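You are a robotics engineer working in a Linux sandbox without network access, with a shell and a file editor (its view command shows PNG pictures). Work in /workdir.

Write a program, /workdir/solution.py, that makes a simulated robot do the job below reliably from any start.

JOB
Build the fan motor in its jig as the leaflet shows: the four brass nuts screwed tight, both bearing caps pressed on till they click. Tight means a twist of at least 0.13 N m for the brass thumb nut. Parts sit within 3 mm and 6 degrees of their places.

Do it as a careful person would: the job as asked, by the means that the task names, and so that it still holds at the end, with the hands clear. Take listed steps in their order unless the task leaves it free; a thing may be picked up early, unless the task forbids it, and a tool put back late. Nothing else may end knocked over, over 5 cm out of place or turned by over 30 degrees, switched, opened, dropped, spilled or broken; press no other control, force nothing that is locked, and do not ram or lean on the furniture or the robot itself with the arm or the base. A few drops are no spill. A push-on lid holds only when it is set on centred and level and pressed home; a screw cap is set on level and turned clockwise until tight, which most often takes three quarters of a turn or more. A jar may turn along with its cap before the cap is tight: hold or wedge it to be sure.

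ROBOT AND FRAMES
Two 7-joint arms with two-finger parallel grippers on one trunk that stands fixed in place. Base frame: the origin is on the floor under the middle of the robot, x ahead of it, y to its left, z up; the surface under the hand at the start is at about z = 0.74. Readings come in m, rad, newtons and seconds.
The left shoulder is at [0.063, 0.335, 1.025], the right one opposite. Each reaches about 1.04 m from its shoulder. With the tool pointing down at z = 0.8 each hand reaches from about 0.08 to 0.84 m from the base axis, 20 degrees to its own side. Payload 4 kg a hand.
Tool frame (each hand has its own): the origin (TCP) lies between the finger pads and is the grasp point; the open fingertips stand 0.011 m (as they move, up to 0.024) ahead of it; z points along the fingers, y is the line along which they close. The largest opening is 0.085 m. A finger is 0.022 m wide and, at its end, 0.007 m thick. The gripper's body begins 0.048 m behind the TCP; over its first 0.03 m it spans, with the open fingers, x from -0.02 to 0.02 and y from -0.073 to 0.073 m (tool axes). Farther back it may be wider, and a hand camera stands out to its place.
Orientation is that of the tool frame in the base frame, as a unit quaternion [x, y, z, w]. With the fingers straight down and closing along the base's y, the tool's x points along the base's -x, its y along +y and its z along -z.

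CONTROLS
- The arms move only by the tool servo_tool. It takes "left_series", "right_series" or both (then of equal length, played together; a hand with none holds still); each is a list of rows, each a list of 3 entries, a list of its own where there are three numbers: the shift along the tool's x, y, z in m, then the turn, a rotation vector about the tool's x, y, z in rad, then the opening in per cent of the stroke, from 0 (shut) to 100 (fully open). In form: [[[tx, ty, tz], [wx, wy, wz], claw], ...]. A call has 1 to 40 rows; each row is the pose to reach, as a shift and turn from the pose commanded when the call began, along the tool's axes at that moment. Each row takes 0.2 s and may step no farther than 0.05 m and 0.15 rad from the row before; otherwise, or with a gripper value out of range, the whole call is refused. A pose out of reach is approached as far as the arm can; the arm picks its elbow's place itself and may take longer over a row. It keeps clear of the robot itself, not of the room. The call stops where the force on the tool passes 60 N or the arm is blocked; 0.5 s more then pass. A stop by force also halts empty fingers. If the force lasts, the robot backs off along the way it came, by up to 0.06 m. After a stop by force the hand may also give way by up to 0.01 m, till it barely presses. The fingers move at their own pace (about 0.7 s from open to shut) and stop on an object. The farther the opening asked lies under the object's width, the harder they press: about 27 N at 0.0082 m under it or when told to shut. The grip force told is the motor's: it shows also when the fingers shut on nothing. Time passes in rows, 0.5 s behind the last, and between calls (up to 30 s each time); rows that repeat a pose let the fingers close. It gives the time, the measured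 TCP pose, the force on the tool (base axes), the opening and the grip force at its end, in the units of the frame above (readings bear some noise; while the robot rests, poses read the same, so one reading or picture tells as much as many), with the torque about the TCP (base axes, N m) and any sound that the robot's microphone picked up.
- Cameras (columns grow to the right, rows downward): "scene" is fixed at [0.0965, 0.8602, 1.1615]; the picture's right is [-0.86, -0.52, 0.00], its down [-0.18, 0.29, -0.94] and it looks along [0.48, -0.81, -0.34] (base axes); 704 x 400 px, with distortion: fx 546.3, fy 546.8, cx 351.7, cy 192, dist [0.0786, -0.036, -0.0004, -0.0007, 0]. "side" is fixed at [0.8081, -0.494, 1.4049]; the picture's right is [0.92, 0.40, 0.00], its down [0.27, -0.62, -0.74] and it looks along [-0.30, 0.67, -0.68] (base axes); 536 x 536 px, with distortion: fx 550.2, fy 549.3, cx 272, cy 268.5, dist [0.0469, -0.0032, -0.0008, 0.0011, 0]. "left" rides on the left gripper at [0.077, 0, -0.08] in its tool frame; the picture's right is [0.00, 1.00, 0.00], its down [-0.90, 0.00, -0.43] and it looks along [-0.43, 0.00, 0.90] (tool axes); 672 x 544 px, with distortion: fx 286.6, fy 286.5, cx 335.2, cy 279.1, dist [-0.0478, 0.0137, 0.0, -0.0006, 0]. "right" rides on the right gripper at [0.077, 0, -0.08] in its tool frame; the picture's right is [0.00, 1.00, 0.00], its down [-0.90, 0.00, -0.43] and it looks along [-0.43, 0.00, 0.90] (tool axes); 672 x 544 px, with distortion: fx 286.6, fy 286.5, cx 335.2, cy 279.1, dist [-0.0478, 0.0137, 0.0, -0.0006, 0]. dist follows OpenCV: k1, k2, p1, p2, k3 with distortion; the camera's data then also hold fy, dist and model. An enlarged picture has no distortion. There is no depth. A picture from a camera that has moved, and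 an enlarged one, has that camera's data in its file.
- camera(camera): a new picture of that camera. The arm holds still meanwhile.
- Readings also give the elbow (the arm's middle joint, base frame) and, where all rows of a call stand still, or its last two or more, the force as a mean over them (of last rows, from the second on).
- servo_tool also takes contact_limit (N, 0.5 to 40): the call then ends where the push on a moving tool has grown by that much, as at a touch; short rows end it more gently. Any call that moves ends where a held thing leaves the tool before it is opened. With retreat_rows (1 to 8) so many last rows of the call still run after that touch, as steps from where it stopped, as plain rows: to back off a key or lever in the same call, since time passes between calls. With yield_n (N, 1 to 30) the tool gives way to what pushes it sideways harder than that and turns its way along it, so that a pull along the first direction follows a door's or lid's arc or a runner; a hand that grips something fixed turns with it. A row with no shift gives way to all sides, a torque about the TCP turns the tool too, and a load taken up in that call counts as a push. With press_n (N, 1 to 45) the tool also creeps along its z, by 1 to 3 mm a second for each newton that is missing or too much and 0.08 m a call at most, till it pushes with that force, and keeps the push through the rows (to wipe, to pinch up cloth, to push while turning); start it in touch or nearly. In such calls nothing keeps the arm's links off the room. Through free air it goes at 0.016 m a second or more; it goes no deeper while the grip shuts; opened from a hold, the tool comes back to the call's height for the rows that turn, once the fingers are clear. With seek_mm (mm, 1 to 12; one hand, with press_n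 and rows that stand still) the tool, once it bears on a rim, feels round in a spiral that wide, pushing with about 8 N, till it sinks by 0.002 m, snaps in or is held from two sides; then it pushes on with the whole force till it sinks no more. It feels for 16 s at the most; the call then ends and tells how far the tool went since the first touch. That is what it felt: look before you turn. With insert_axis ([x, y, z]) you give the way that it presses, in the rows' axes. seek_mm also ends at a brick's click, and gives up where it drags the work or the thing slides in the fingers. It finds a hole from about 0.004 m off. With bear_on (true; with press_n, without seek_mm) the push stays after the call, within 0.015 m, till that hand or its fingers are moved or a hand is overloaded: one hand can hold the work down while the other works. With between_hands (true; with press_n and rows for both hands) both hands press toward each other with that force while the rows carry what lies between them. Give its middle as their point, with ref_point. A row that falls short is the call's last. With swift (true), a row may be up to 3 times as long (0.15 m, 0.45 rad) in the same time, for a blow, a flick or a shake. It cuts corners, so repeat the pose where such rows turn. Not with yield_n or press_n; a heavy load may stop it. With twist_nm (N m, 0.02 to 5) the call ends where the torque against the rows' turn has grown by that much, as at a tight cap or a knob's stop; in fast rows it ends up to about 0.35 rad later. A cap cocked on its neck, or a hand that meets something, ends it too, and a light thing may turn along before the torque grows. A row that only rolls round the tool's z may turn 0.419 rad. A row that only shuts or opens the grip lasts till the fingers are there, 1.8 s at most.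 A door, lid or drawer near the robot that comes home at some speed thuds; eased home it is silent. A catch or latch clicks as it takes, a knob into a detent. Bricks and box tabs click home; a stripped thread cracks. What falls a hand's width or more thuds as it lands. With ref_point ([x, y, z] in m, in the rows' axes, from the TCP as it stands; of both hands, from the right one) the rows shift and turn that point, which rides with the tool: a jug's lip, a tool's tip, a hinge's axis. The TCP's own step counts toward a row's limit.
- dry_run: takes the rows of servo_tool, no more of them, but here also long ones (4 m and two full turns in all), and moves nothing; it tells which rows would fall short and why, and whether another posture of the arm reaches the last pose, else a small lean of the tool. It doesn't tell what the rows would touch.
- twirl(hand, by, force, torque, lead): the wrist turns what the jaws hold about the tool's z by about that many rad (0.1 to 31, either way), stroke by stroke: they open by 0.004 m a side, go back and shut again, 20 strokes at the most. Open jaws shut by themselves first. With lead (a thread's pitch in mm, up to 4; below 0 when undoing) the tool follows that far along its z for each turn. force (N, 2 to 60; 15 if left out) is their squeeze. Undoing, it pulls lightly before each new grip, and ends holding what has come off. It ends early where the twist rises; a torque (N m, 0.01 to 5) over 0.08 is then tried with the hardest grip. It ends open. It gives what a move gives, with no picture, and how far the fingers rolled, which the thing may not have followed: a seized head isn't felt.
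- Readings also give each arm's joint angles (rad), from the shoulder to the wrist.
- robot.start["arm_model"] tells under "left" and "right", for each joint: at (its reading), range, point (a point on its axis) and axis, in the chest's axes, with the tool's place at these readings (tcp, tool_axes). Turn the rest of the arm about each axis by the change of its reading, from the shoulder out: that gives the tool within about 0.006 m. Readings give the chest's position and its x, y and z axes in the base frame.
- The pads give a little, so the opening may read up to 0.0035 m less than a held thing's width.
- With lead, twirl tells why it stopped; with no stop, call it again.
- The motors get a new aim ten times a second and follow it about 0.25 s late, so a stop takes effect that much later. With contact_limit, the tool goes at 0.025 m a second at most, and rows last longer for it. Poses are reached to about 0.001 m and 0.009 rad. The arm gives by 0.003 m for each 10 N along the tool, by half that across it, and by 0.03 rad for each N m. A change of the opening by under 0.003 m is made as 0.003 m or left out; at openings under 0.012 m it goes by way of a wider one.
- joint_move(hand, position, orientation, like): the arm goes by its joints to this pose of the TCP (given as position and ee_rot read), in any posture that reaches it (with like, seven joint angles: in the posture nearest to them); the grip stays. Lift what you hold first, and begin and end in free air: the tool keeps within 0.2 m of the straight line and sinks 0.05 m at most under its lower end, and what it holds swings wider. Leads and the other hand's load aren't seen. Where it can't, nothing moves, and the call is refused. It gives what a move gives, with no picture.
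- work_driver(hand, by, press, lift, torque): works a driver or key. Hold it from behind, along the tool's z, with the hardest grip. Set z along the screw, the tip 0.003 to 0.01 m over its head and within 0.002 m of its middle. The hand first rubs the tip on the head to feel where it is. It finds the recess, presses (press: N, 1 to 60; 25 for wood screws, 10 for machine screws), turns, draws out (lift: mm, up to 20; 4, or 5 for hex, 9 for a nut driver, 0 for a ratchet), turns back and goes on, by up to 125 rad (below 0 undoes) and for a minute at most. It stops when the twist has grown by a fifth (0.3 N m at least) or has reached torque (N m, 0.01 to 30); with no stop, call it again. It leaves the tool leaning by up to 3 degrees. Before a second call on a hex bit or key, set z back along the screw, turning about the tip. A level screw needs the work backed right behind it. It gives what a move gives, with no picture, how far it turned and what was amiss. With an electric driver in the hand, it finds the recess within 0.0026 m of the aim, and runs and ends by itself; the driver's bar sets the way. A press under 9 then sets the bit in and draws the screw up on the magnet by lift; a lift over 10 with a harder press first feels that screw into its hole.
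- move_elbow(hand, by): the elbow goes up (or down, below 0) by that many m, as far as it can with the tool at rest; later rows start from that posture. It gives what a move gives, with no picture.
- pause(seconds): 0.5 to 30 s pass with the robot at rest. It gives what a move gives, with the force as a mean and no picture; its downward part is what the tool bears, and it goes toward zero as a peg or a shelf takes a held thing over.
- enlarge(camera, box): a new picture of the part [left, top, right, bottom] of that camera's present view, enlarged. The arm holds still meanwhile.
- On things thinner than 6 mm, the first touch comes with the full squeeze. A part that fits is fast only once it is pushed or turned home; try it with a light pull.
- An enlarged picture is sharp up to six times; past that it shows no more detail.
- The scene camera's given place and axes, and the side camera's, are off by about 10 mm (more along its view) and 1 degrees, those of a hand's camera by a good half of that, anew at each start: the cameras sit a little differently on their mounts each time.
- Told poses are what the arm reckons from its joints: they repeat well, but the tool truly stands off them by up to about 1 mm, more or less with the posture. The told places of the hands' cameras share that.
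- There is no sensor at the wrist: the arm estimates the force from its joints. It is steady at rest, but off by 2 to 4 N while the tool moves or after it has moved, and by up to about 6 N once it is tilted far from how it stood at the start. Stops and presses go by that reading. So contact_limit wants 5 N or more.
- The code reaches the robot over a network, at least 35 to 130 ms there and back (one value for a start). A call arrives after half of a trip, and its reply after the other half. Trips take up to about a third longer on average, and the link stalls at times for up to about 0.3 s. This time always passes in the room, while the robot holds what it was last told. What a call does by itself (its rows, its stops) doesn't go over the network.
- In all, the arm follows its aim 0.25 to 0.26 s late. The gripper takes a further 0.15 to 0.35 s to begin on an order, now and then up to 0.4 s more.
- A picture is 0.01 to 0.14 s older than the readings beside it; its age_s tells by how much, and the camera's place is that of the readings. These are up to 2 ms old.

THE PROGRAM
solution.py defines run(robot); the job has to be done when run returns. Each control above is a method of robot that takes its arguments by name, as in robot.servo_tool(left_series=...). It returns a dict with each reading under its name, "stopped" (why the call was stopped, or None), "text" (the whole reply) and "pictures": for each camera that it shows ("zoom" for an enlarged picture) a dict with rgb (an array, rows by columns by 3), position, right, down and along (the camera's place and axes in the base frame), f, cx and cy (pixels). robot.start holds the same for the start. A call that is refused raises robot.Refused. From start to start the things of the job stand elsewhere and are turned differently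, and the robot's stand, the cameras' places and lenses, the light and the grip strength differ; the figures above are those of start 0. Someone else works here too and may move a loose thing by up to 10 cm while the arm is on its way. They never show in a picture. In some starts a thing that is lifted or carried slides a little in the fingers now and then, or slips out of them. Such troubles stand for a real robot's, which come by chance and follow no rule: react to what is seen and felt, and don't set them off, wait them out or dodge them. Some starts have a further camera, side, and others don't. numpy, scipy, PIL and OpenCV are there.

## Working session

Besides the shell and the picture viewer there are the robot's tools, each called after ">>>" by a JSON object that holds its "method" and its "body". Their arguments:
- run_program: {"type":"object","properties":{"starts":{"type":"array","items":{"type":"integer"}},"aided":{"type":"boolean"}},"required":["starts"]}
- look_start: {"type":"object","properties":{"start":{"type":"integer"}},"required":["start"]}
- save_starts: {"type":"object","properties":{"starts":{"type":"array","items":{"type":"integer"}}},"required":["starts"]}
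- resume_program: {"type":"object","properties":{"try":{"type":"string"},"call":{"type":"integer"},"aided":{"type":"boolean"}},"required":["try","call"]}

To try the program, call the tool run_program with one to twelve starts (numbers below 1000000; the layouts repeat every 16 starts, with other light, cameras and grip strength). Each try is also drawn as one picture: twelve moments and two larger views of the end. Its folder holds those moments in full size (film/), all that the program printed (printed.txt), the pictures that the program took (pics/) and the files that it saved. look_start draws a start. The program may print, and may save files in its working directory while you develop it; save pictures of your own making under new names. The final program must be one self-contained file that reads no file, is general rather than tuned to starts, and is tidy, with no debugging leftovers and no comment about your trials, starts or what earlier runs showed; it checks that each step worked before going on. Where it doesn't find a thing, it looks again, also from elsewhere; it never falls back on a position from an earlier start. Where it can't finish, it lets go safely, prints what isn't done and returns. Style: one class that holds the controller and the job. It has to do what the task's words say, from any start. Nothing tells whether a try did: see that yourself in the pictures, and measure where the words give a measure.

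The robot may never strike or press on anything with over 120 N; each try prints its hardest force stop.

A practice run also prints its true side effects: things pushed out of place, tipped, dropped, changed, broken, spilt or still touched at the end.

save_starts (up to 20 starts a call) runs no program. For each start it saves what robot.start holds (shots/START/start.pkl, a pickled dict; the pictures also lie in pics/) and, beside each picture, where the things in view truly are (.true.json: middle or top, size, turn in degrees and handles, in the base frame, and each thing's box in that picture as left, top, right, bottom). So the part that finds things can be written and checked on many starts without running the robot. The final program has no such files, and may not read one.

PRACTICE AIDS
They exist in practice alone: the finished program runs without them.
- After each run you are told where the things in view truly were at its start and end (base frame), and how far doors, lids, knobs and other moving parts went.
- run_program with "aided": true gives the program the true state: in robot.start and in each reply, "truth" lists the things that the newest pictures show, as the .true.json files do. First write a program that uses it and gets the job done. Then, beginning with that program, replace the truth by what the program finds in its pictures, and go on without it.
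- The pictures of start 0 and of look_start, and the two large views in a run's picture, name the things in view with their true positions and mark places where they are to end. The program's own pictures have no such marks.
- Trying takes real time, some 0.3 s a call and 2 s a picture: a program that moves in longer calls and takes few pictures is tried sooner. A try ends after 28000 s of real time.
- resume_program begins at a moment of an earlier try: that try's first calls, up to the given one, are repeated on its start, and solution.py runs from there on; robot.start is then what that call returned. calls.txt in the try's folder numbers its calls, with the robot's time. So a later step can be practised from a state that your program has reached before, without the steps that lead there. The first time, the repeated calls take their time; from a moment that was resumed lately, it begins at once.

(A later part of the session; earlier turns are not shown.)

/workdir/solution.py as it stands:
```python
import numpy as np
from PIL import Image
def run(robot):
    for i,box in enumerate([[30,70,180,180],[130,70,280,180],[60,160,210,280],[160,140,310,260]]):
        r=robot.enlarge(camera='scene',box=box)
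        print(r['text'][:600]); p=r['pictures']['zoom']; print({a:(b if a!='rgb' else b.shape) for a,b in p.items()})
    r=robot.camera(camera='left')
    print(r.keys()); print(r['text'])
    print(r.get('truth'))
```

```bash
cd /workdir; ls -R runs/002_start0; cat runs/002_start0/calls.txt; cat > dev/lib0.py <<'E'
import numpy as np, pickle
from scipy.spatial.transform import Rotation as Rot
from PIL import Image
DOWN=np.array([[-1.,0,0],[0,1,0],[0,0,-1]])
def ori(yaw=0,pitch=0):
    return Rot.from_euler('z',yaw).as_matrix()@Rot.from_euler('y',-pitch).as_matrix()@DOWN
class B:
    def __init__(s,robot):
        s.r=robot; s.last=robot.start
        s.p={h:np.array(robot.start[h+'_position']) for h in('left','right')}
        s.R={h:Rot.from_quat(robot.start[h+'_ee_rot']).as_matrix() for h in('left','right')}
        s.g={h:min(100,robot.start[h+'_grip_width']/0.085*100) for h in('left','right')}
    def rows(s,h,p,R,g,step=0.04,hold=0):
        d=s.R[h].T@(np.array(p)-s.p[h]); w=Rot.from_matrix(s.R[h].T@R).as_rotvec()
        n=int(max(1,np.ceil(np.linalg.norm(d)/step),np.ceil(np.linalg.norm(w)/0.14)))
        return [[list(d*min(i,n)/n),list(w*min(i,n)/n),g] for i in range(1,n+1+hold)]
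    def move(s,h,p=None,R=None,g=None,step=0.04,hold=0,**k):
        p=s.p[h] if p is None else np.array(p,float); R=s.R[h] if R is None else R; g=s.g[h] if g is None else g
        r=s.r.servo_tool(**{h+'_series':s.rows(h,p,R,g,step,hold)},**k)
        s.last=r; s.g[h]=g
        if r['stopped'] or k: 
            s.p[h]=np.array(r[h+'_position']); s.R[h]=Rot.from_quat(r[h+'_ee_rot']).as_matrix()
        else: s.p[h]=p; s.R[h]=R
        print('move',h,np.round(p,4),'->',r[h+'_position'],r[h+'_ee_rot'],'F',r[h+'_ft_force'],'w',r[h+'_grip_width'],r[h+'_grasp_force'],r['stopped'],list(r['pictures']))
        return r
E
cat dev/lib0.py > solution.py; cat >> solution.py <<'E'
def run(robot):
    b=B(robot)
    b.move('right',[0.376,-0.25,1.06])
    r=b.move('left',[0.50,0.19,1.12],ori(0,0.75))
    print(r['text']); print(r.keys())
    r=robot.camera(camera='left')
    for i,box in enumerate([[150,80,340,234],[330,80,520,234],[150,180,340,334],[330,180,520,334]]):
        r=robot.enlarge(camera='left',box=box)
E
```

```text
runs/002_start0:
calls.txt
film
film.png
pics
printed.txt
solution.py

runs/002_start0/film:
00_0s.png
01_0s.png
02_0s.png
03_0s.png
04_0s.png
05_0s.png
06_0s.png
07_0s.png
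08_0s.png
09_0s.png
10_0s.png
11_0s.png

runs/002_start0/pics:
000_left.json
000_left.png
000_right.json
000_right.png
000_scene.json
000_scene.png
000_side.json
000_side.png
001_zoom.json
001_zoom.png
002_zoom.json
002_zoom.png
003_zoom.json
003_zoom.png
004_zoom.json
004_zoom.png
005_left.json
005_left.png
1 0.1 s enlarge
2 0.1 s enlarge
3 0.2 s enlarge
4 0.3 s enlarge
5 0.4 s camera
```

>>> {"method": "run_program", "body": {"starts": [0]}}

```text
start 0: the program ran to its end; ended at 5 s after 7 calls; force stops 0; side effects: none; picture: runs/003_start0/film.png
truly, at the start (base frame, m): studded end bell middle [0.603, 0.317, 0.78], turned 72.0 degrees; front end bell middle [0.664, -0.09, 0.756], turned 160.0 degrees; sleeve bearing middle [0.47, 0.419, 0.748], turned 164.0 degrees; felt oil ring middle [0.441, 0.346, 0.744], turned -23.0 degrees; sleeve bearing middle [0.408, 0.113, 0.748], turned 24.0 degrees; felt oil ring middle [0.451, 0.044, 0.744], turned 92.0 degrees; wound stator middle [0.573, 0.195, 0.758], turned -82.0 degrees; motor rotor middle [0.506, -0.168, 0.799], turned -69.0 degrees; nylon spacer middle [0.653, 0.015, 0.745], turned -45.0 degrees; thrust ring middle [0.502, 0.132, 0.744], turned 68.0 degrees; oil slinger middle [0.451, 0.225, 0.744], turned 56.0 degrees; blue bearing cap middle [0.655, 0.153, 0.745], turned 19.0 degrees; black bearing cap middle [0.38, 0.214, 0.745], turned -22.0 degrees; brass thumb nut middle [0.495, 0.083, 0.745], turned 37.0 degrees; brass thumb nut middle [0.637, -0.197, 0.745], turned -43.0 degrees; brass thumb nut middle [0.384, -0.124, 0.745], turned 160.0 degrees
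truly, at the end (base frame, m): studded end bell middle [0.603, 0.317, 0.78], turned 72.0 degrees; front end bell middle [0.664, -0.09, 0.756], turned 160.0 degrees; sleeve bearing middle [0.47, 0.419, 0.748], turned 164.0 degrees; felt oil ring middle [0.441, 0.346, 0.744], turned -23.0 degrees; sleeve bearing middle [0.408, 0.113, 0.748], turned 24.0 degrees; felt oil ring middle [0.451, 0.044, 0.744], turned 92.0 degrees; wound stator middle [0.573, 0.195, 0.758], turned -82.0 degrees; motor rotor middle [0.506, -0.168, 0.799], turned -69.0 degrees; nylon spacer middle [0.653, 0.015, 0.745], turned -45.0 degrees; thrust ring middle [0.502, 0.132, 0.744], turned 68.0 degrees; oil slinger middle [0.451, 0.225, 0.744], turned 56.0 degrees; blue bearing cap middle [0.655, 0.153, 0.745], turned 19.0 degrees; black bearing cap middle [0.38, 0.214, 0.745], turned -22.0 degrees; brass thumb nut middle [0.495, 0.083, 0.745], turned 37.0 degrees; brass thumb nut middle [0.637, -0.197, 0.745], turned -43.0 degrees; brass thumb nut middle [0.384, -0.124, 0.745], turned 160.0 degrees
move right [ 0.376 -0.25   1.06 ] -> [0.3752, -0.2509, 1.0603] [0.0, 1.0, 0.001, 0.001] F [-1.4, -0.3, 0.8] w 0.0852 0.0 None []
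move left [0.5  0.19 1.12] -> [0.5002, 0.1896, 1.1205] [-0.001, 0.93, 0.002, 0.367] F [-2.9, 0.3, 1.7] w 0.0852 0.0 None []
clock: 4.6
left_position: [0.5002, 0.1896, 1.1205]
left_ee_rot: [-0.001, 0.93, 0.002, 0.367]
left_ft_force: [-2.9, 0.3, 1.7]
left_torque: [0.03, -0.08, -0.31]
left_grip_width: 0.0852
left_grasp_force: 0.0
left_joint angles: [2.04, 0.49, 2.089, 1.984, -0.6, 0.691, -2.882]
left_elbow: [-0.018, 0.142, 1.3939]
right_position: [0.3752, -0.2501, 1.0604]
right_ee_rot: [-0.001, 1.0, 0.0, 0.0]
right_ft_force: [-2.5, 0.7, 0.2]
right_torque: [-0.2, -0.36, -0.14]
right_grip_width: 0.0852
right_grasp_force: 0.1
right_joint angles: [0.351, 0.045, 0.113, 1.768, -0.005, 1.328, 2.906]
right_elbow: [0.0802, -0.3282, 1.4452]
left joints allow a turn about the tool's z of: [6.283, -0.349]
chest position: [-0.0002, 0.0001, 1.0249]
chest axes: [[1.0, 0.0, 0.0001], [0.0, 1.0, 0.0], [-0.0001, 0.0, 1.0]]
dict_keys(['stopped', 'text', 'clock', 'left_position', 'left_ee_rot', 'left_ft_force', 'left_torque', 'left_grip_width', 'left_grasp_force', 'left_joint angles', 'left_elbow', 'right_position', 'right_ee_rot', 'right_ft_force', 'right_torque', 'right_grip_width', 'right_grasp_force', 'right_joint angles', 'right_elbow', "left joints allow a turn about the tool's z of", 'chest position', 'chest axes', 'pictures'])
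```

```bash
cd /workdir; ls runs/003_start0/pics; python3 - <<'E'
from PIL import Image
import glob
Image.open('runs/003_start0/pics/003_left.png').rotate(180).save('dev/a.png') if glob.glob('runs/003_start0/pics/003_left.png') else None
E
```

```text
000_left.json
000_left.png
000_right.json
000_right.png
000_scene.json
000_scene.png
000_side.json
000_side.png
003_left.json
003_left.png
004_zoom.json
004_zoom.png
005_zoom.json
005_zoom.png
006_zoom.json
006_zoom.png
007_zoom.json
007_zoom.png
```

View /workdir/dev/a.png

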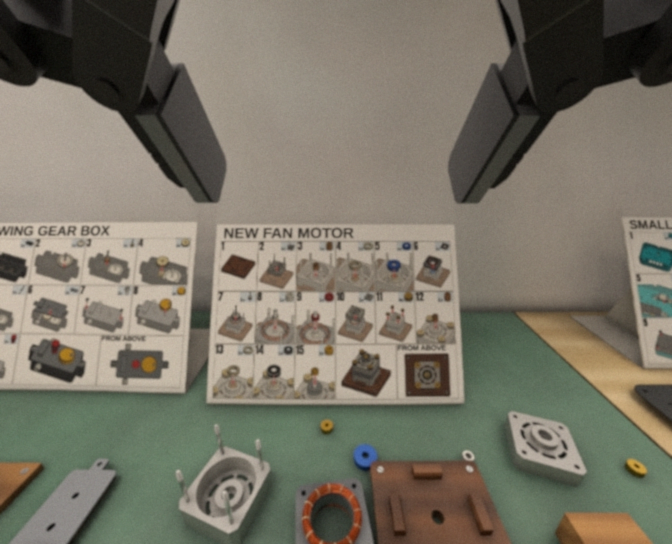

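```bash
cd /workdir; cat dev/lib0.py > solution.py; cat >> solution.py <<'E'
def run(robot):
    b=B(robot)
    b.move('left',[0.45,0.5,1.1])
    r=b.move('right',[0.62,0.19,1.04],ori(0,0.6))
    r=robot.camera(camera='right')
    for j in range(3):
      for i in range(4):
        x=120+i*112; y=120+j*90
        r=robot.enlarge(camera='right',box=[x,y,x+112,y+90])
E
```

```text
(no output)
```

>>> {"method": "run_program", "body": {"starts": [0]}}

```text
start 0: the program ran to its end; ended at 6 s after 15 calls; force stops 0; side effects: none; picture: runs/004_start0/film.png
truly, at the start (base frame, m): studded end bell middle [0.603, 0.317, 0.78], turned 72.0 degrees; front end bell middle [0.664, -0.09, 0.756], turned 160.0 degrees; sleeve bearing middle [0.47, 0.419, 0.748], turned 164.0 degrees; felt oil ring middle [0.441, 0.346, 0.744], turned -23.0 degrees; sleeve bearing middle [0.408, 0.113, 0.748], turned 24.0 degrees; felt oil ring middle [0.451, 0.044, 0.744], turned 92.0 degrees; wound stator middle [0.573, 0.195, 0.758], turned -82.0 degrees; motor rotor middle [0.506, -0.168, 0.799], turned -69.0 degrees; nylon spacer middle [0.653, 0.015, 0.745], turned -45.0 degrees; thrust ring middle [0.502, 0.132, 0.744], turned 68.0 degrees; oil slinger middle [0.451, 0.225, 0.744], turned 56.0 degrees; blue bearing cap middle [0.655, 0.153, 0.745], turned 19.0 degrees; black bearing cap middle [0.38, 0.214, 0.745], turned -22.0 degrees; brass thumb nut middle [0.495, 0.083, 0.745], turned 37.0 degrees; brass thumb nut middle [0.637, -0.197, 0.745], turned -43.0 degrees; brass thumb nut middle [0.384, -0.124, 0.745], turned 160.0 degrees
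truly, at the end (base frame, m): studded end bell middle [0.603, 0.317, 0.78], turned 72.0 degrees; front end bell middle [0.664, -0.09, 0.756], turned 160.0 degrees; sleeve bearing middle [0.47, 0.419, 0.748], turned 164.0 degrees; felt oil ring middle [0.441, 0.346, 0.744], turned -23.0 degrees; sleeve bearing middle [0.408, 0.113, 0.748], turned 24.0 degrees; felt oil ring middle [0.451, 0.044, 0.744], turned 92.0 degrees; wound stator middle [0.573, 0.195, 0.758], turned -82.0 degrees; motor rotor middle [0.506, -0.168, 0.799], turned -69.0 degrees; nylon spacer middle [0.653, 0.015, 0.745], turned -45.0 degrees; thrust ring middle [0.502, 0.132, 0.744], turned 68.0 degrees; oil slinger middle [0.451, 0.225, 0.744], turned 56.0 degrees; blue bearing cap middle [0.655, 0.153, 0.745], turned 19.0 degrees; black bearing cap middle [0.38, 0.214, 0.745], turned -22.0 degrees; brass thumb nut middle [0.495, 0.083, 0.745], turned 37.0 degrees; brass thumb nut middle [0.637, -0.197, 0.745], turned -43.0 degrees; brass thumb nut middle [0.384, -0.124, 0.745], turned 160.0 degrees
move left [0.45 0.5  1.1 ] -> [0.4506, 0.499, 1.0995] [0.0, 1.0, 0.001, 0.0] F [-0.1, -0.7, 2.1] w 0.0852 0.1 None []
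move right [0.62 0.19 1.04] -> [0.6203, 0.1896, 1.04] [0.0, 0.956, -0.002, 0.294] F [-1.6, -0.2, -0.1] w 0.0852 0.1 None []
```

```bash
cd /workdir; cat runs/004_start0/pics/005_zoom.json; python3 - <<'E'
from PIL import Image
import glob,json
fs=sorted(glob.glob('runs/004_start0/pics/*zoom.png'))
ims=[Image.open(f) for f in fs]; print([i.size for i in ims])
o=Image.new('RGB',(672*4,540*3))
for k,im in enumerate(ims): o.paste(im.resize((672,540)),(672*(k%4),540*(k//4)))
o=o.rotate(180); o.save('dev/leaf.png')
o.crop((0,0,1400,1620)).save('dev/leafL.png'); o.crop((1288,0,2688,1620)).save('dev/leafR.png')
E
```

```text
{"position": [0.5119, 0.1897, 1.0624], "right": [-0.0006, 1.0, -0.0025], "down": [0.5032, 0.0025, 0.8642], "along": [0.8642, -0.0008, -0.5032], "f": 1680.2, "cx": 617.5, "cy": 950.4, "age_s": 0.1}[(672, 544), (672, 544), (672, 544), (672, 544), (672, 544), (672, 544), (672, 544), (672, 544), (672, 544), (672, 544), (672, 544), (672, 544)]
```

View /workdir/dev/leafL.png

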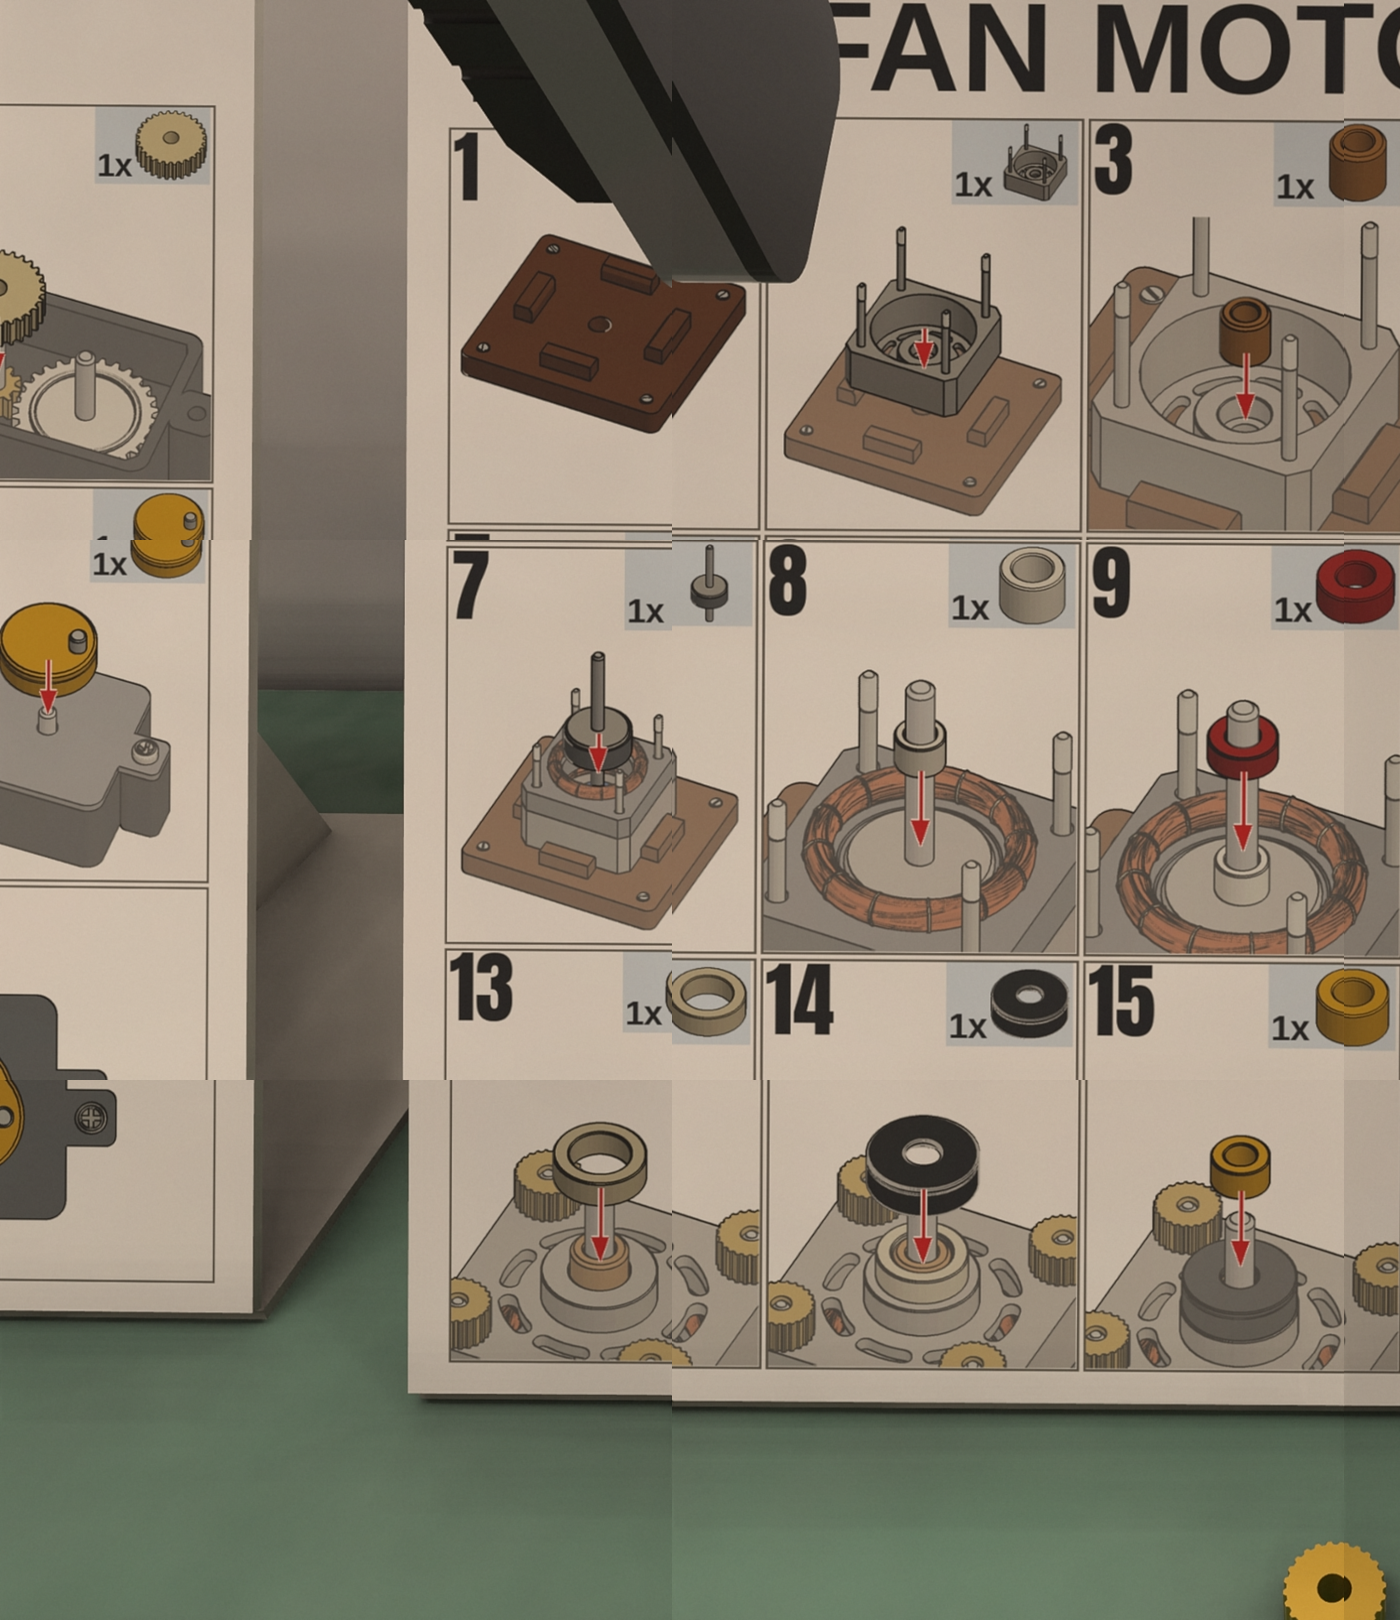

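View /workdir/dev/leafR.png

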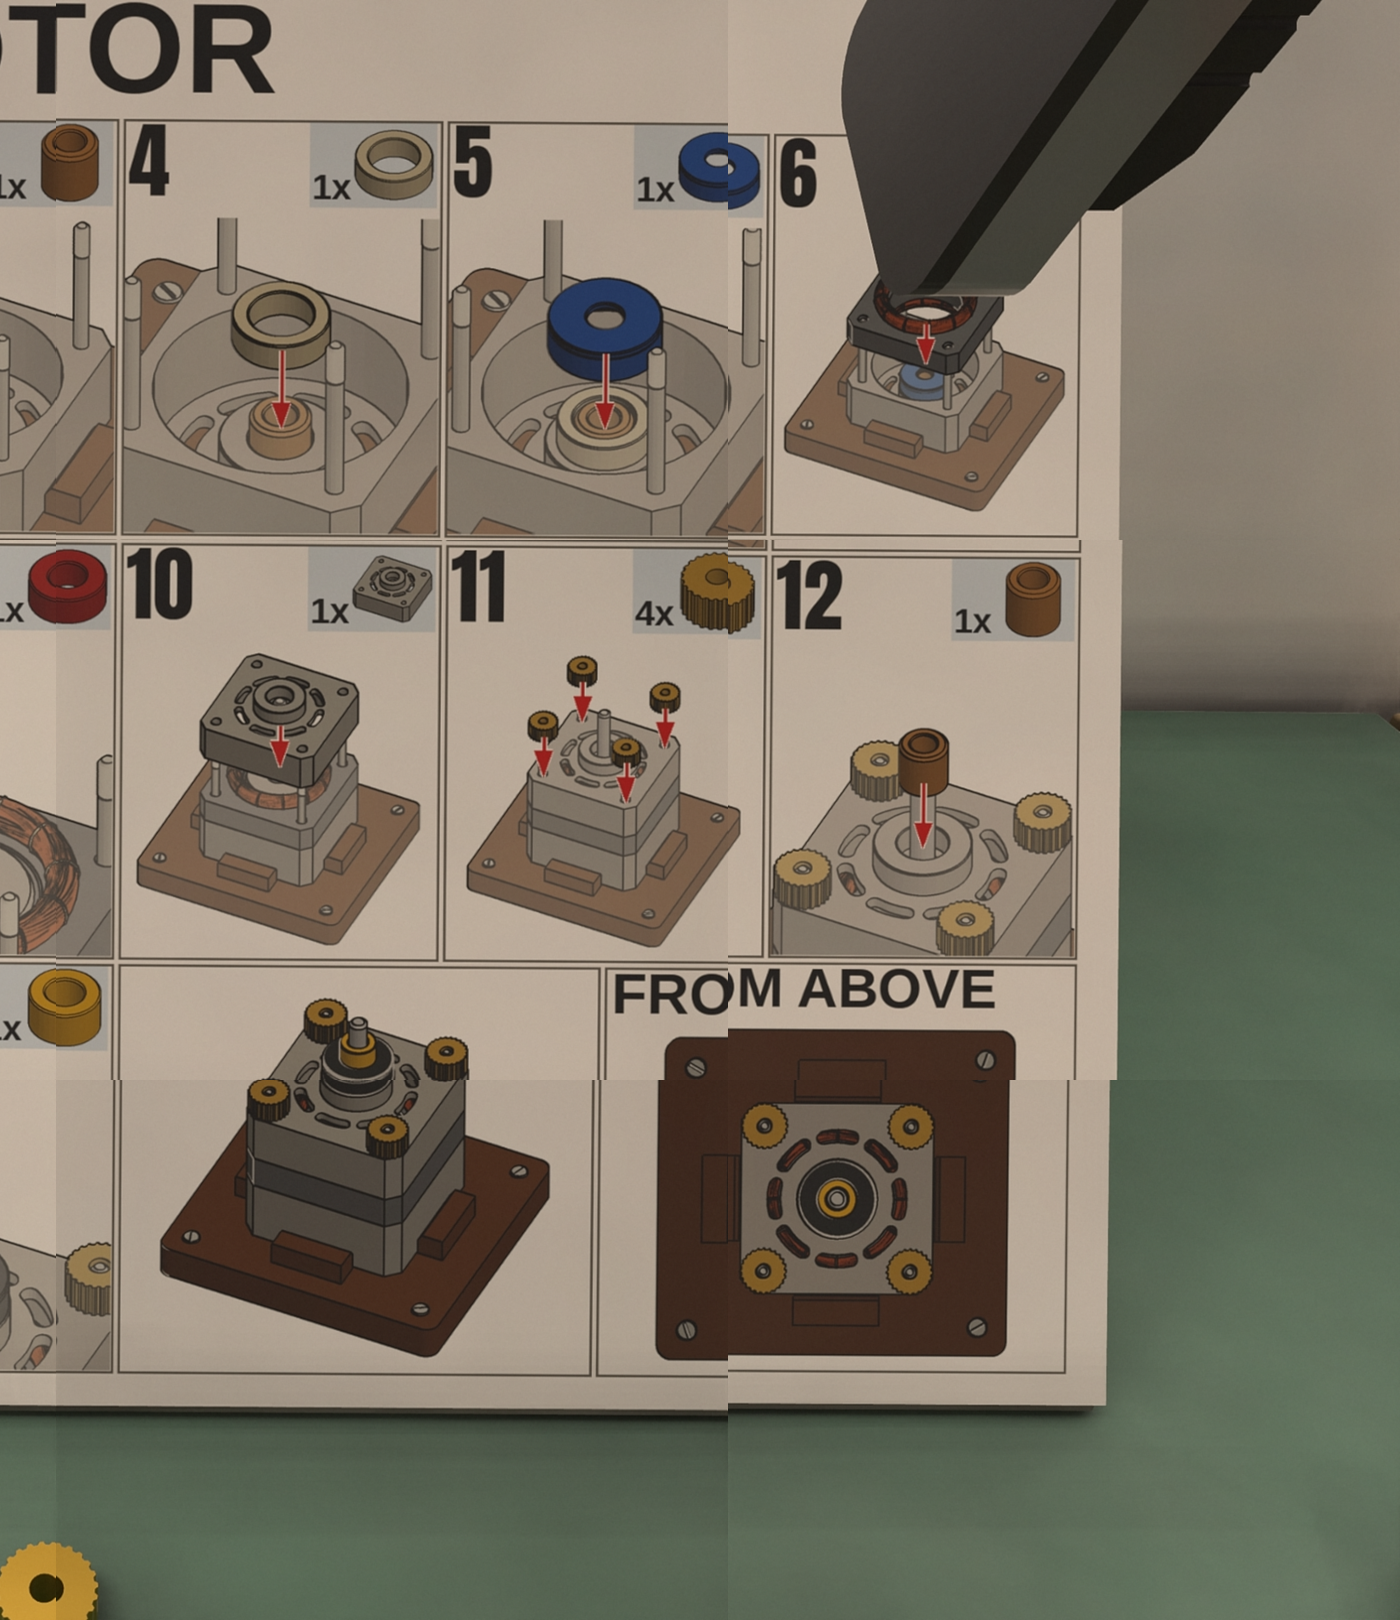

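```bash
cd /workdir
cat > dev/lay.py <<'E'
import json,glob,pickle,numpy as np,cv2
def ortho(p,z,x0,x1,y0,y1,res):
    xs=np.arange(x1,x0,-res); ys=np.arange(y1,y0,-res)
    X,Y=np.meshgrid(xs,ys,indexing='ij')
    P=np.stack([X,Y,np.full_like(X,z)],-1)-p['position']
    a=P@p['right'];b=P@p['down'];c=P@p['along']
    u=a/c;v=b/c; r2=u*u+v*v; k=p['dist']; s=1+k[0]*r2+k[1]*r2*r2
    return cv2.remap(p['rgb'],(u*s*p['f']+p['cx']).astype('f'),(v*s*p['f']+p['cy']).astype('f'),cv2.INTER_LINEAR),X,Y
tiles=[]
for s in range(16):
    st=pickle.load(open(f'shots/{s}/start.pkl','rb'))
    th={}
    for f in glob.glob(f'shots/{s}/pics/*.true.json'):
        for t in json.load(open(f))['things']: th[(t['name'],tuple(t['centre']))]=t
    a,X,Y=ortho(st['pictures']['left'],0.745,0.3,0.95,-0.55,0.6,0.0023)
    b,X,Y=ortho(st['pictures']['right'],0.745,0.3,0.95,-0.55,0.6,0.0023)
    mid=(st['left_position'][1]+st['right_position'][1])/2
    da=cv2.blur(a.max(2),(9,9))<70; db=cv2.blur(b.max(2),(9,9))<70
    use=((Y>mid)&~(da&~db))|(db&~da)
    o=np.where(use[...,None],a,b).copy()
    for sh in(0.335,-0.335): cv2.circle(o,(int((0.6-sh)/.0023),int((0.95-0.063)/.0023)),int(0.725/.0023),(255,0,0),1)
    for t in th.values(): cv2.circle(o,(int((0.6-t['centre'][1])/.0023),int((0.95-t['centre'][0])/.0023)),int(t['size'][0]/2/.0023),(255,0,255),1)
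    cv2.putText(o,str(s),(5,25),0,1,(255,255,0),2)
    tiles.append(o)
cv2.imwrite('dev/a.png',np.vstack([np.hstack(tiles[4*i:4*i+4]) for i in range(4)])[...,::-1])
m=st['arm_model']['left']; P=np.array(m['point']); print(np.linalg.norm(P[3]-P[1]),np.linalg.norm(P[5]-P[3]),np.linalg.norm(np.array(m['tcp'])-P[5]))
E
python3 dev/lay.py
```

```text
0.4207549049030801 0.314484037750726 0.30950029079146274
```

View /workdir/dev/a.png

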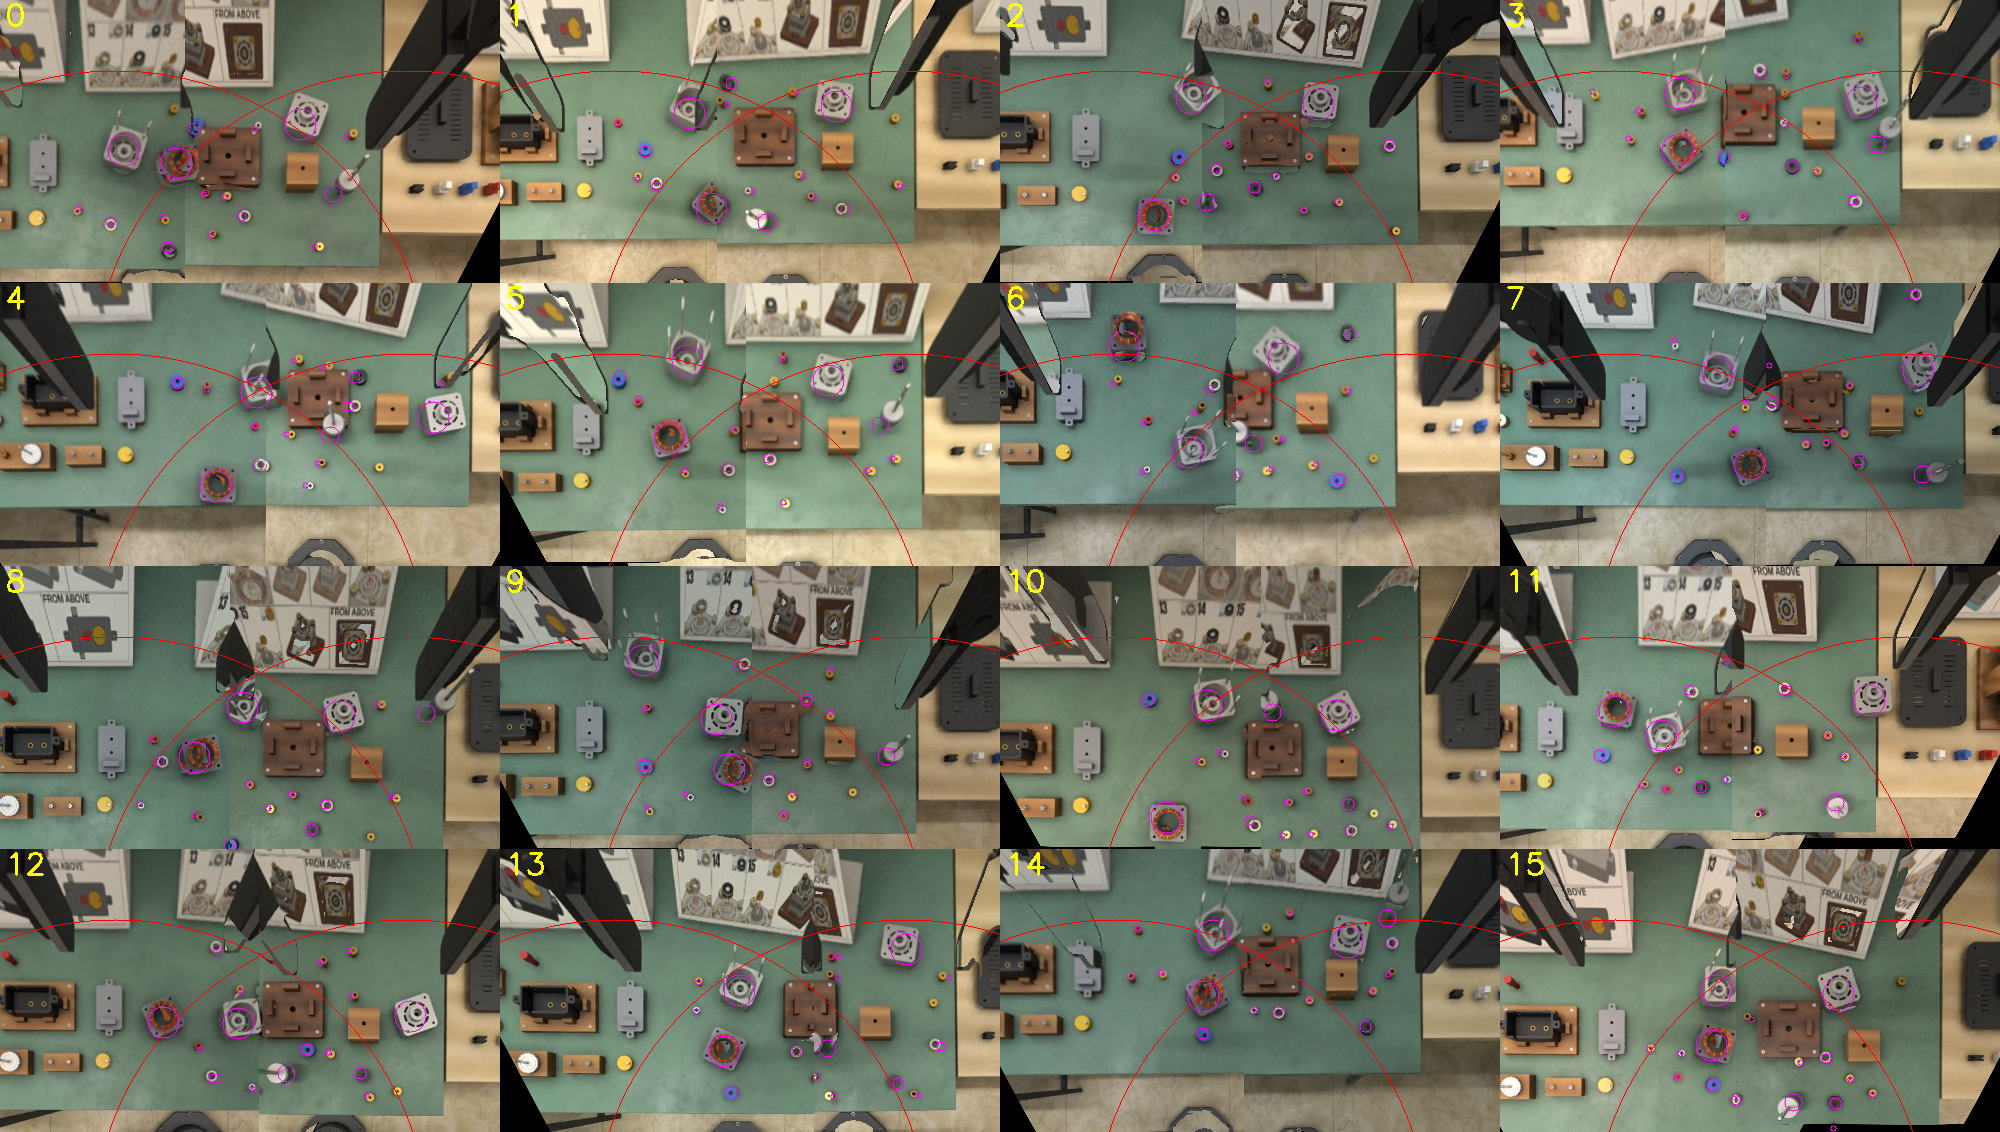

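```bash
cd /workdir; cat > dev/lib0.py <<'E'
import numpy as np, pickle, json
from scipy.spatial.transform import Rotation as Rot
from PIL import Image
def ori(head=0,lean=0):
    # head: direction of tool x (camera side); lean>0: fingers point toward the camera side
    return Rot.from_euler('z',head).as_matrix()@Rot.from_euler('y',-lean).as_matrix()@np.diag([1.,-1,-1])
class B:
    def __init__(s,robot):
        s.r=robot; s.last=robot.start; s.n=0; s.log=[]
        s.p={h:np.array(robot.start[h+'_position']) for h in('left','right')}
        s.R={h:Rot.from_quat(robot.start[h+'_ee_rot']).as_matrix() for h in('left','right')}
        s.g={h:min(100,robot.start[h+'_grip_width']/0.085*100) for h in('left','right')}
    def rows(s,h,p,R,g,step=0.04,hold=0):
        d=s.R[h].T@(np.array(p)-s.p[h]); w=Rot.from_matrix(s.R[h].T@R).as_rotvec()
        n=int(max(1,np.ceil(np.linalg.norm(d)/step),np.ceil(np.linalg.norm(w)/0.14)))
        return [[list(d*min(i,n)/n),list(w*min(i,n)/n),g] for i in range(1,n+1+hold)]
    def move(s,h,p=None,R=None,g=None,step=0.04,hold=3,v=False,**k):
        p=s.p[h] if p is None else np.array(p,float); R=s.R[h] if R is None else R; g=s.g[h] if g is None else g
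        r=s.r.servo_tool(**{h+'_series':s.rows(h,p,R,g,step,hold)},**k); s.n+=1
        s.last=r; s.g[h]=g
        if r['stopped'] or k: 
            s.p[h]=np.array(r[h+'_position']); s.R[h]=Rot.from_quat(r[h+'_ee_rot']).as_matrix()
        else: s.p[h]=p; s.R[h]=R
        if v or r['stopped']: print('move',h,np.round(p,4),'->',r[h+'_position'],'F',r[h+'_ft_force'],'w',r[h+'_grip_width'],r[h+'_grasp_force'],r['stopped'],r[h+'_joint angles'])
        return r
    def px(s,h,P):
        q=s.R[h].T@(np.array(P)-s.p[h])-[0.077,0,-0.08]
        a=np.array([-0.43,0,0.9028]);d=np.array([-0.9028,0,-0.43])
        return 335.2+286.6*q[1]/(q@a),279.1+286.6*(q@d)/(q@a),q@a
    def zoom(s,h,P,size,tag):
        u,v,z=s.px(h,P); hh=max(45,286.6*size/z/2); w=hh*672/544
        u=np.clip(u,w,672-w); v=np.clip(v,hh,544-hh)
        return s.box(h,[int(u-w),int(v-hh),int(u+w),int(v+hh)],tag)
    def box(s,c,box,tag):
        r=s.r.enlarge(camera=c,box=box); s.n+=1
        s.log.append(dict(n=s.n,tag=tag,cam=c,box=box,read={k:v for k,v in s.last.items() if k.startswith(('left_','right_'))}))
        json.dump(s.log,open('log.json','w'))
        return r
    def fixed(s,c,P,size,tag):
        p=s.r.start['pictures'][c]; q=np.array(P)-p['position']; z=q@p['along']; H,W=p['rgb'].shape[:2]
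        u=p['cx']+p['f']*(q@p['right'])/z; v=p['cy']+p['f']*(q@p['down'])/z; hh=p['f']*size/z/2; w=hh*W/H
        u=np.clip(u,w,W-w); v=np.clip(v,hh,H-hh)
        return s.box(c,[int(u-w),int(v-hh),int(u+w),int(v+hh)],tag)
E
cat dev/lib0.py > solution.py; cat >> solution.py <<'E'
def run(robot):
    b=B(robot); h='right'
    T={}
    for t in robot.start['truth']: T[t['name']]=np.array(t['centre'])
    b.move('left',[0.40,0.55,1.1])
    b.move(h,[0.5,0.0,1.0],ori(np.pi/2+0.2),v=True)
    J=np.array([0.585,0.07,0.752])
    for hd,ln,d in [(2.0,0,(0,0,.17)),(0.6,0,(0,0,.17)),(-0.8,0,(0,0,.17)),(-2.1,0,(0,0,.17)),(0,0,(0,0,.12)),(0,0,(-0.08,0,.12)),(0,0,(-0.04,-0.1,.12)),(0,0,(-0.04,0.08,.12)),(0,0,(-0.04,0,.27)),(0,0.45,(-0.04,0,.14)),(0,0.8,(-0.1,0,.12))]:
        b.move(h,J+d,ori(hd,ln),v=True)
        b.zoom(h,J,0.19,'jig')
    b.move(h,[0.45,-0.05,0.93],ori(0.3,0))
    for g in (100,50,20,0):
        b.move(h,g=g,hold=6,v=True)
        b.box(h,[150,260,500,543],'fingers')
    b.move(h,g=100)
    for nm,sz in [('front end bell',.13),('motor rotor',.15),('wound stator',.13),('studded end bell',.15),('sleeve bearing',.04),('felt oil ring',.04),('nylon spacer',.04),('thrust ring',.04),('oil slinger',.04),('blue bearing cap',.04),('black bearing cap',.04),('brass thumb nut',.04)]:
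        P=T[nm]; az=np.arctan2(P[1]+.33,P[0]-.06); e=np.array([np.cos(az),np.sin(az),0])
        for ln,d in ((0.25,-0.045),(0.85,-0.13)):
            q=P+d*e; q[2]=0.90 if ln<0.5 else 0.875
            b.move(h,[b.p[h][0],b.p[h][1],0.91],hold=0)
            b.move(h,q*[1,1,0]+[0,0,.91],ori(az,ln),hold=0)
            b.move(h,q)
            b.zoom(h,P,sz,nm)
E
```

```text
(no output)
```

>>> {"method": "run_program", "body": {"starts": [0], "aided": true}}

```text
start 0: the program ran to its end; ended at 155 s after 130 calls; force stops 0; side effects: none; picture: runs/005_start0/film.png
truly, at the start (base frame, m): studded end bell middle [0.603, 0.317, 0.78], turned 72.0 degrees; front end bell middle [0.664, -0.09, 0.756], turned 160.0 degrees; sleeve bearing middle [0.47, 0.419, 0.748], turned 164.0 degrees; felt oil ring middle [0.441, 0.346, 0.744], turned -23.0 degrees; sleeve bearing middle [0.408, 0.113, 0.748], turned 24.0 degrees; felt oil ring middle [0.451, 0.044, 0.744], turned 92.0 degrees; wound stator middle [0.573, 0.195, 0.758], turned -82.0 degrees; motor rotor middle [0.506, -0.168, 0.799], turned -69.0 degrees; nylon spacer middle [0.653, 0.015, 0.745], turned -45.0 degrees; thrust ring middle [0.502, 0.132, 0.744], turned 68.0 degrees; oil slinger middle [0.451, 0.225, 0.744], turned 56.0 degrees; blue bearing cap middle [0.655, 0.153, 0.745], turned 19.0 degrees; black bearing cap middle [0.38, 0.214, 0.745], turned -22.0 degrees; brass thumb nut middle [0.495, 0.083, 0.745], turned 37.0 degrees; brass thumb nut middle [0.637, -0.197, 0.745], turned -43.0 degrees; brass thumb nut middle [0.384, -0.124, 0.745], turned 160.0 degrees
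truly, at the end (base frame, m): studded end bell middle [0.603, 0.317, 0.78], turned 72.0 degrees; front end bell middle [0.664, -0.09, 0.756], turned 160.0 degrees; sleeve bearing middle [0.47, 0.419, 0.748], turned 164.0 degrees; felt oil ring middle [0.441, 0.346, 0.744], turned -23.0 degrees; sleeve bearing middle [0.408, 0.113, 0.748], turned 24.0 degrees; felt oil ring middle [0.451, 0.044, 0.744], turned 92.0 degrees; wound stator middle [0.573, 0.195, 0.758], turned -82.0 degrees; motor rotor middle [0.506, -0.168, 0.799], turned -69.0 degrees; nylon spacer middle [0.653, 0.015, 0.745], turned -45.0 degrees; thrust ring middle [0.502, 0.132, 0.744], turned 68.0 degrees; oil slinger middle [0.451, 0.225, 0.744], turned 56.0 degrees; blue bearing cap middle [0.655, 0.153, 0.745], turned 19.0 degrees; black bearing cap middle [0.38, 0.214, 0.745], turned -22.0 degrees; brass thumb nut middle [0.495, 0.083, 0.745], turned 37.0 degrees; brass thumb nut middle [0.637, -0.197, 0.745], turned -43.0 degrees; brass thumb nut middle [0.384, -0.124, 0.745], turned 160.0 degrees
move right [0.5 0.  1. ] -> [0.4998, -0.0001, 1.0002] F [-1.9, -0.2, 1.7] w 0.0852 0.1 None [0.782, 0.613, 0.267, 1.161, -0.155, 1.388, 1.237]
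move right [0.585 0.07  0.922] -> [0.5848, 0.0697, 0.9222] F [-1.9, -0.4, 0.7] w 0.0852 0.0 None [0.707, 0.967, 0.19, 0.71, -0.159, 1.473, 1.412]
move right [0.585 0.07  0.922] -> [0.585, 0.0697, 0.9226] F [-2.1, -0.4, -0.4] w 0.0852 0.1 None [0.785, 0.981, 0.445, 0.712, -0.367, 1.501, 0.099]
move right [0.585 0.07  0.922] -> [0.5849, 0.0702, 0.9223] F [-1.7, 0.8, 1.1] w 0.0852 0.2 None [0.852, 1.011, 0.677, 0.717, -0.56, 1.538, -1.225]
move right [0.585 0.07  0.922] -> [0.5851, 0.0696, 0.9221] F [-3.1, -0.6, 1.0] w 0.0852 0.1 None [0.902, 1.038, 0.874, 0.737, -0.728, 1.573, -2.461]
move right [0.585 0.07  0.872] -> [0.585, 0.0701, 0.872] F [-1.8, -0.8, 0.9] w 0.0852 0.1 None [0.827, 1.028, 0.536, 0.81, -0.461, 1.396, -0.443]
move right [0.505 0.07  0.872] -> [0.5052, 0.0697, 0.8721] F [-2.5, 0.1, 1.8] w 0.0852 0.0 None [0.979, 0.867, 0.534, 1.168, -0.429, 1.215, -0.456]
move right [ 0.545 -0.03   0.872] -> [0.5449, -0.0302, 0.8725] F [-1.4, -1.0, 1.5] w 0.0852 0.0 None [0.834, 0.808, 0.548, 1.3, -0.426, 1.15, -0.251]
move right [0.545 0.15  0.872] -> [0.5451, 0.1498, 0.8725] F [-1.5, -0.8, 0.5] w 0.0852 0.0 None [0.913, 1.096, 0.506, 0.635, -0.449, 1.478, -0.62]
move right [0.545 0.07  1.022] -> [0.545, 0.0696, 1.0221] F [-2.0, -0.1, 1.2] w 0.0852 0.0 None [0.846, 0.867, 0.548, 0.642, -0.414, 1.7, -0.527]
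move right [0.545 0.07  0.892] -> [0.5453, 0.07, 0.8922] F [-0.8, -0.3, 0.0] w 0.0852 0.0 None [1.417, 0.92, 1.091, 1.492, -0.71, 0.805, -0.283]
move right [0.485 0.07  0.872] -> [0.4853, 0.0701, 0.8723] F [-1.1, -1.7, 0.8] w 0.0852 0.1 None [1.644, 0.852, 0.86, 1.859, 0.393, 0.257, -1.482]
move right [ 0.45 -0.05  0.93] -> [0.4503, -0.0506, 0.9302] F [-0.7, 0.1, 1.6] w 0.0852 0.1 None [0.565, 0.511, -0.082, 1.567, 0.045, 1.063, -0.36]
move right [ 0.45 -0.05  0.93] -> [0.4503, -0.0506, 0.9301] F [-0.7, 0.0, 1.7] w 0.0432 0.1 None [0.565, 0.511, -0.082, 1.567, 0.045, 1.063, -0.36]
move right [ 0.45 -0.05  0.93] -> [0.4503, -0.0506, 0.9301] F [-0.7, 0.0, 1.8] w 0.0172 0.1 None [0.565, 0.511, -0.082, 1.567, 0.045, 1.063, -0.36]
move right [ 0.45 -0.05  0.93] -> [0.4503, -0.0506, 0.9301] F [-0.7, 0.0, 1.7] w 0.0 20.7 None [0.565, 0.511, -0.082, 1.567, 0.045, 1.063, -0.36]
```

```bash
cd /workdir; ls runs/005_start0; cat > dev/mont.py <<'E'
import sys,glob
from PIL import Image,ImageDraw
def mont(fs,out='dev/a.png',cols=4,W=450):
    H=W*544//672
    o=Image.new('RGB',(W*min(cols,len(fs)),H*((len(fs)+cols-1)//cols)))
    for k,f in enumerate(fs):
        im=Image.open(f).convert('RGB'); im.thumbnail((W,H),Image.LANCZOS); ImageDraw.Draw(im).text((3,3),f.split('/')[-1],fill=(255,255,0)); o.paste(im,(W*(k%cols),H*(k//cols)))
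    o.save(out)
if __name__=='__main__':
    mont(sys.argv[3:],cols=int(sys.argv[1]),W=int(sys.argv[2]))
E
python3 dev/mont.py 5 380 $(ls runs/005_start0/pics/*zoom.png | head -15)
```

```text
calls.txt
film
film.png
log.json
pics
printed.txt
solution.py
```

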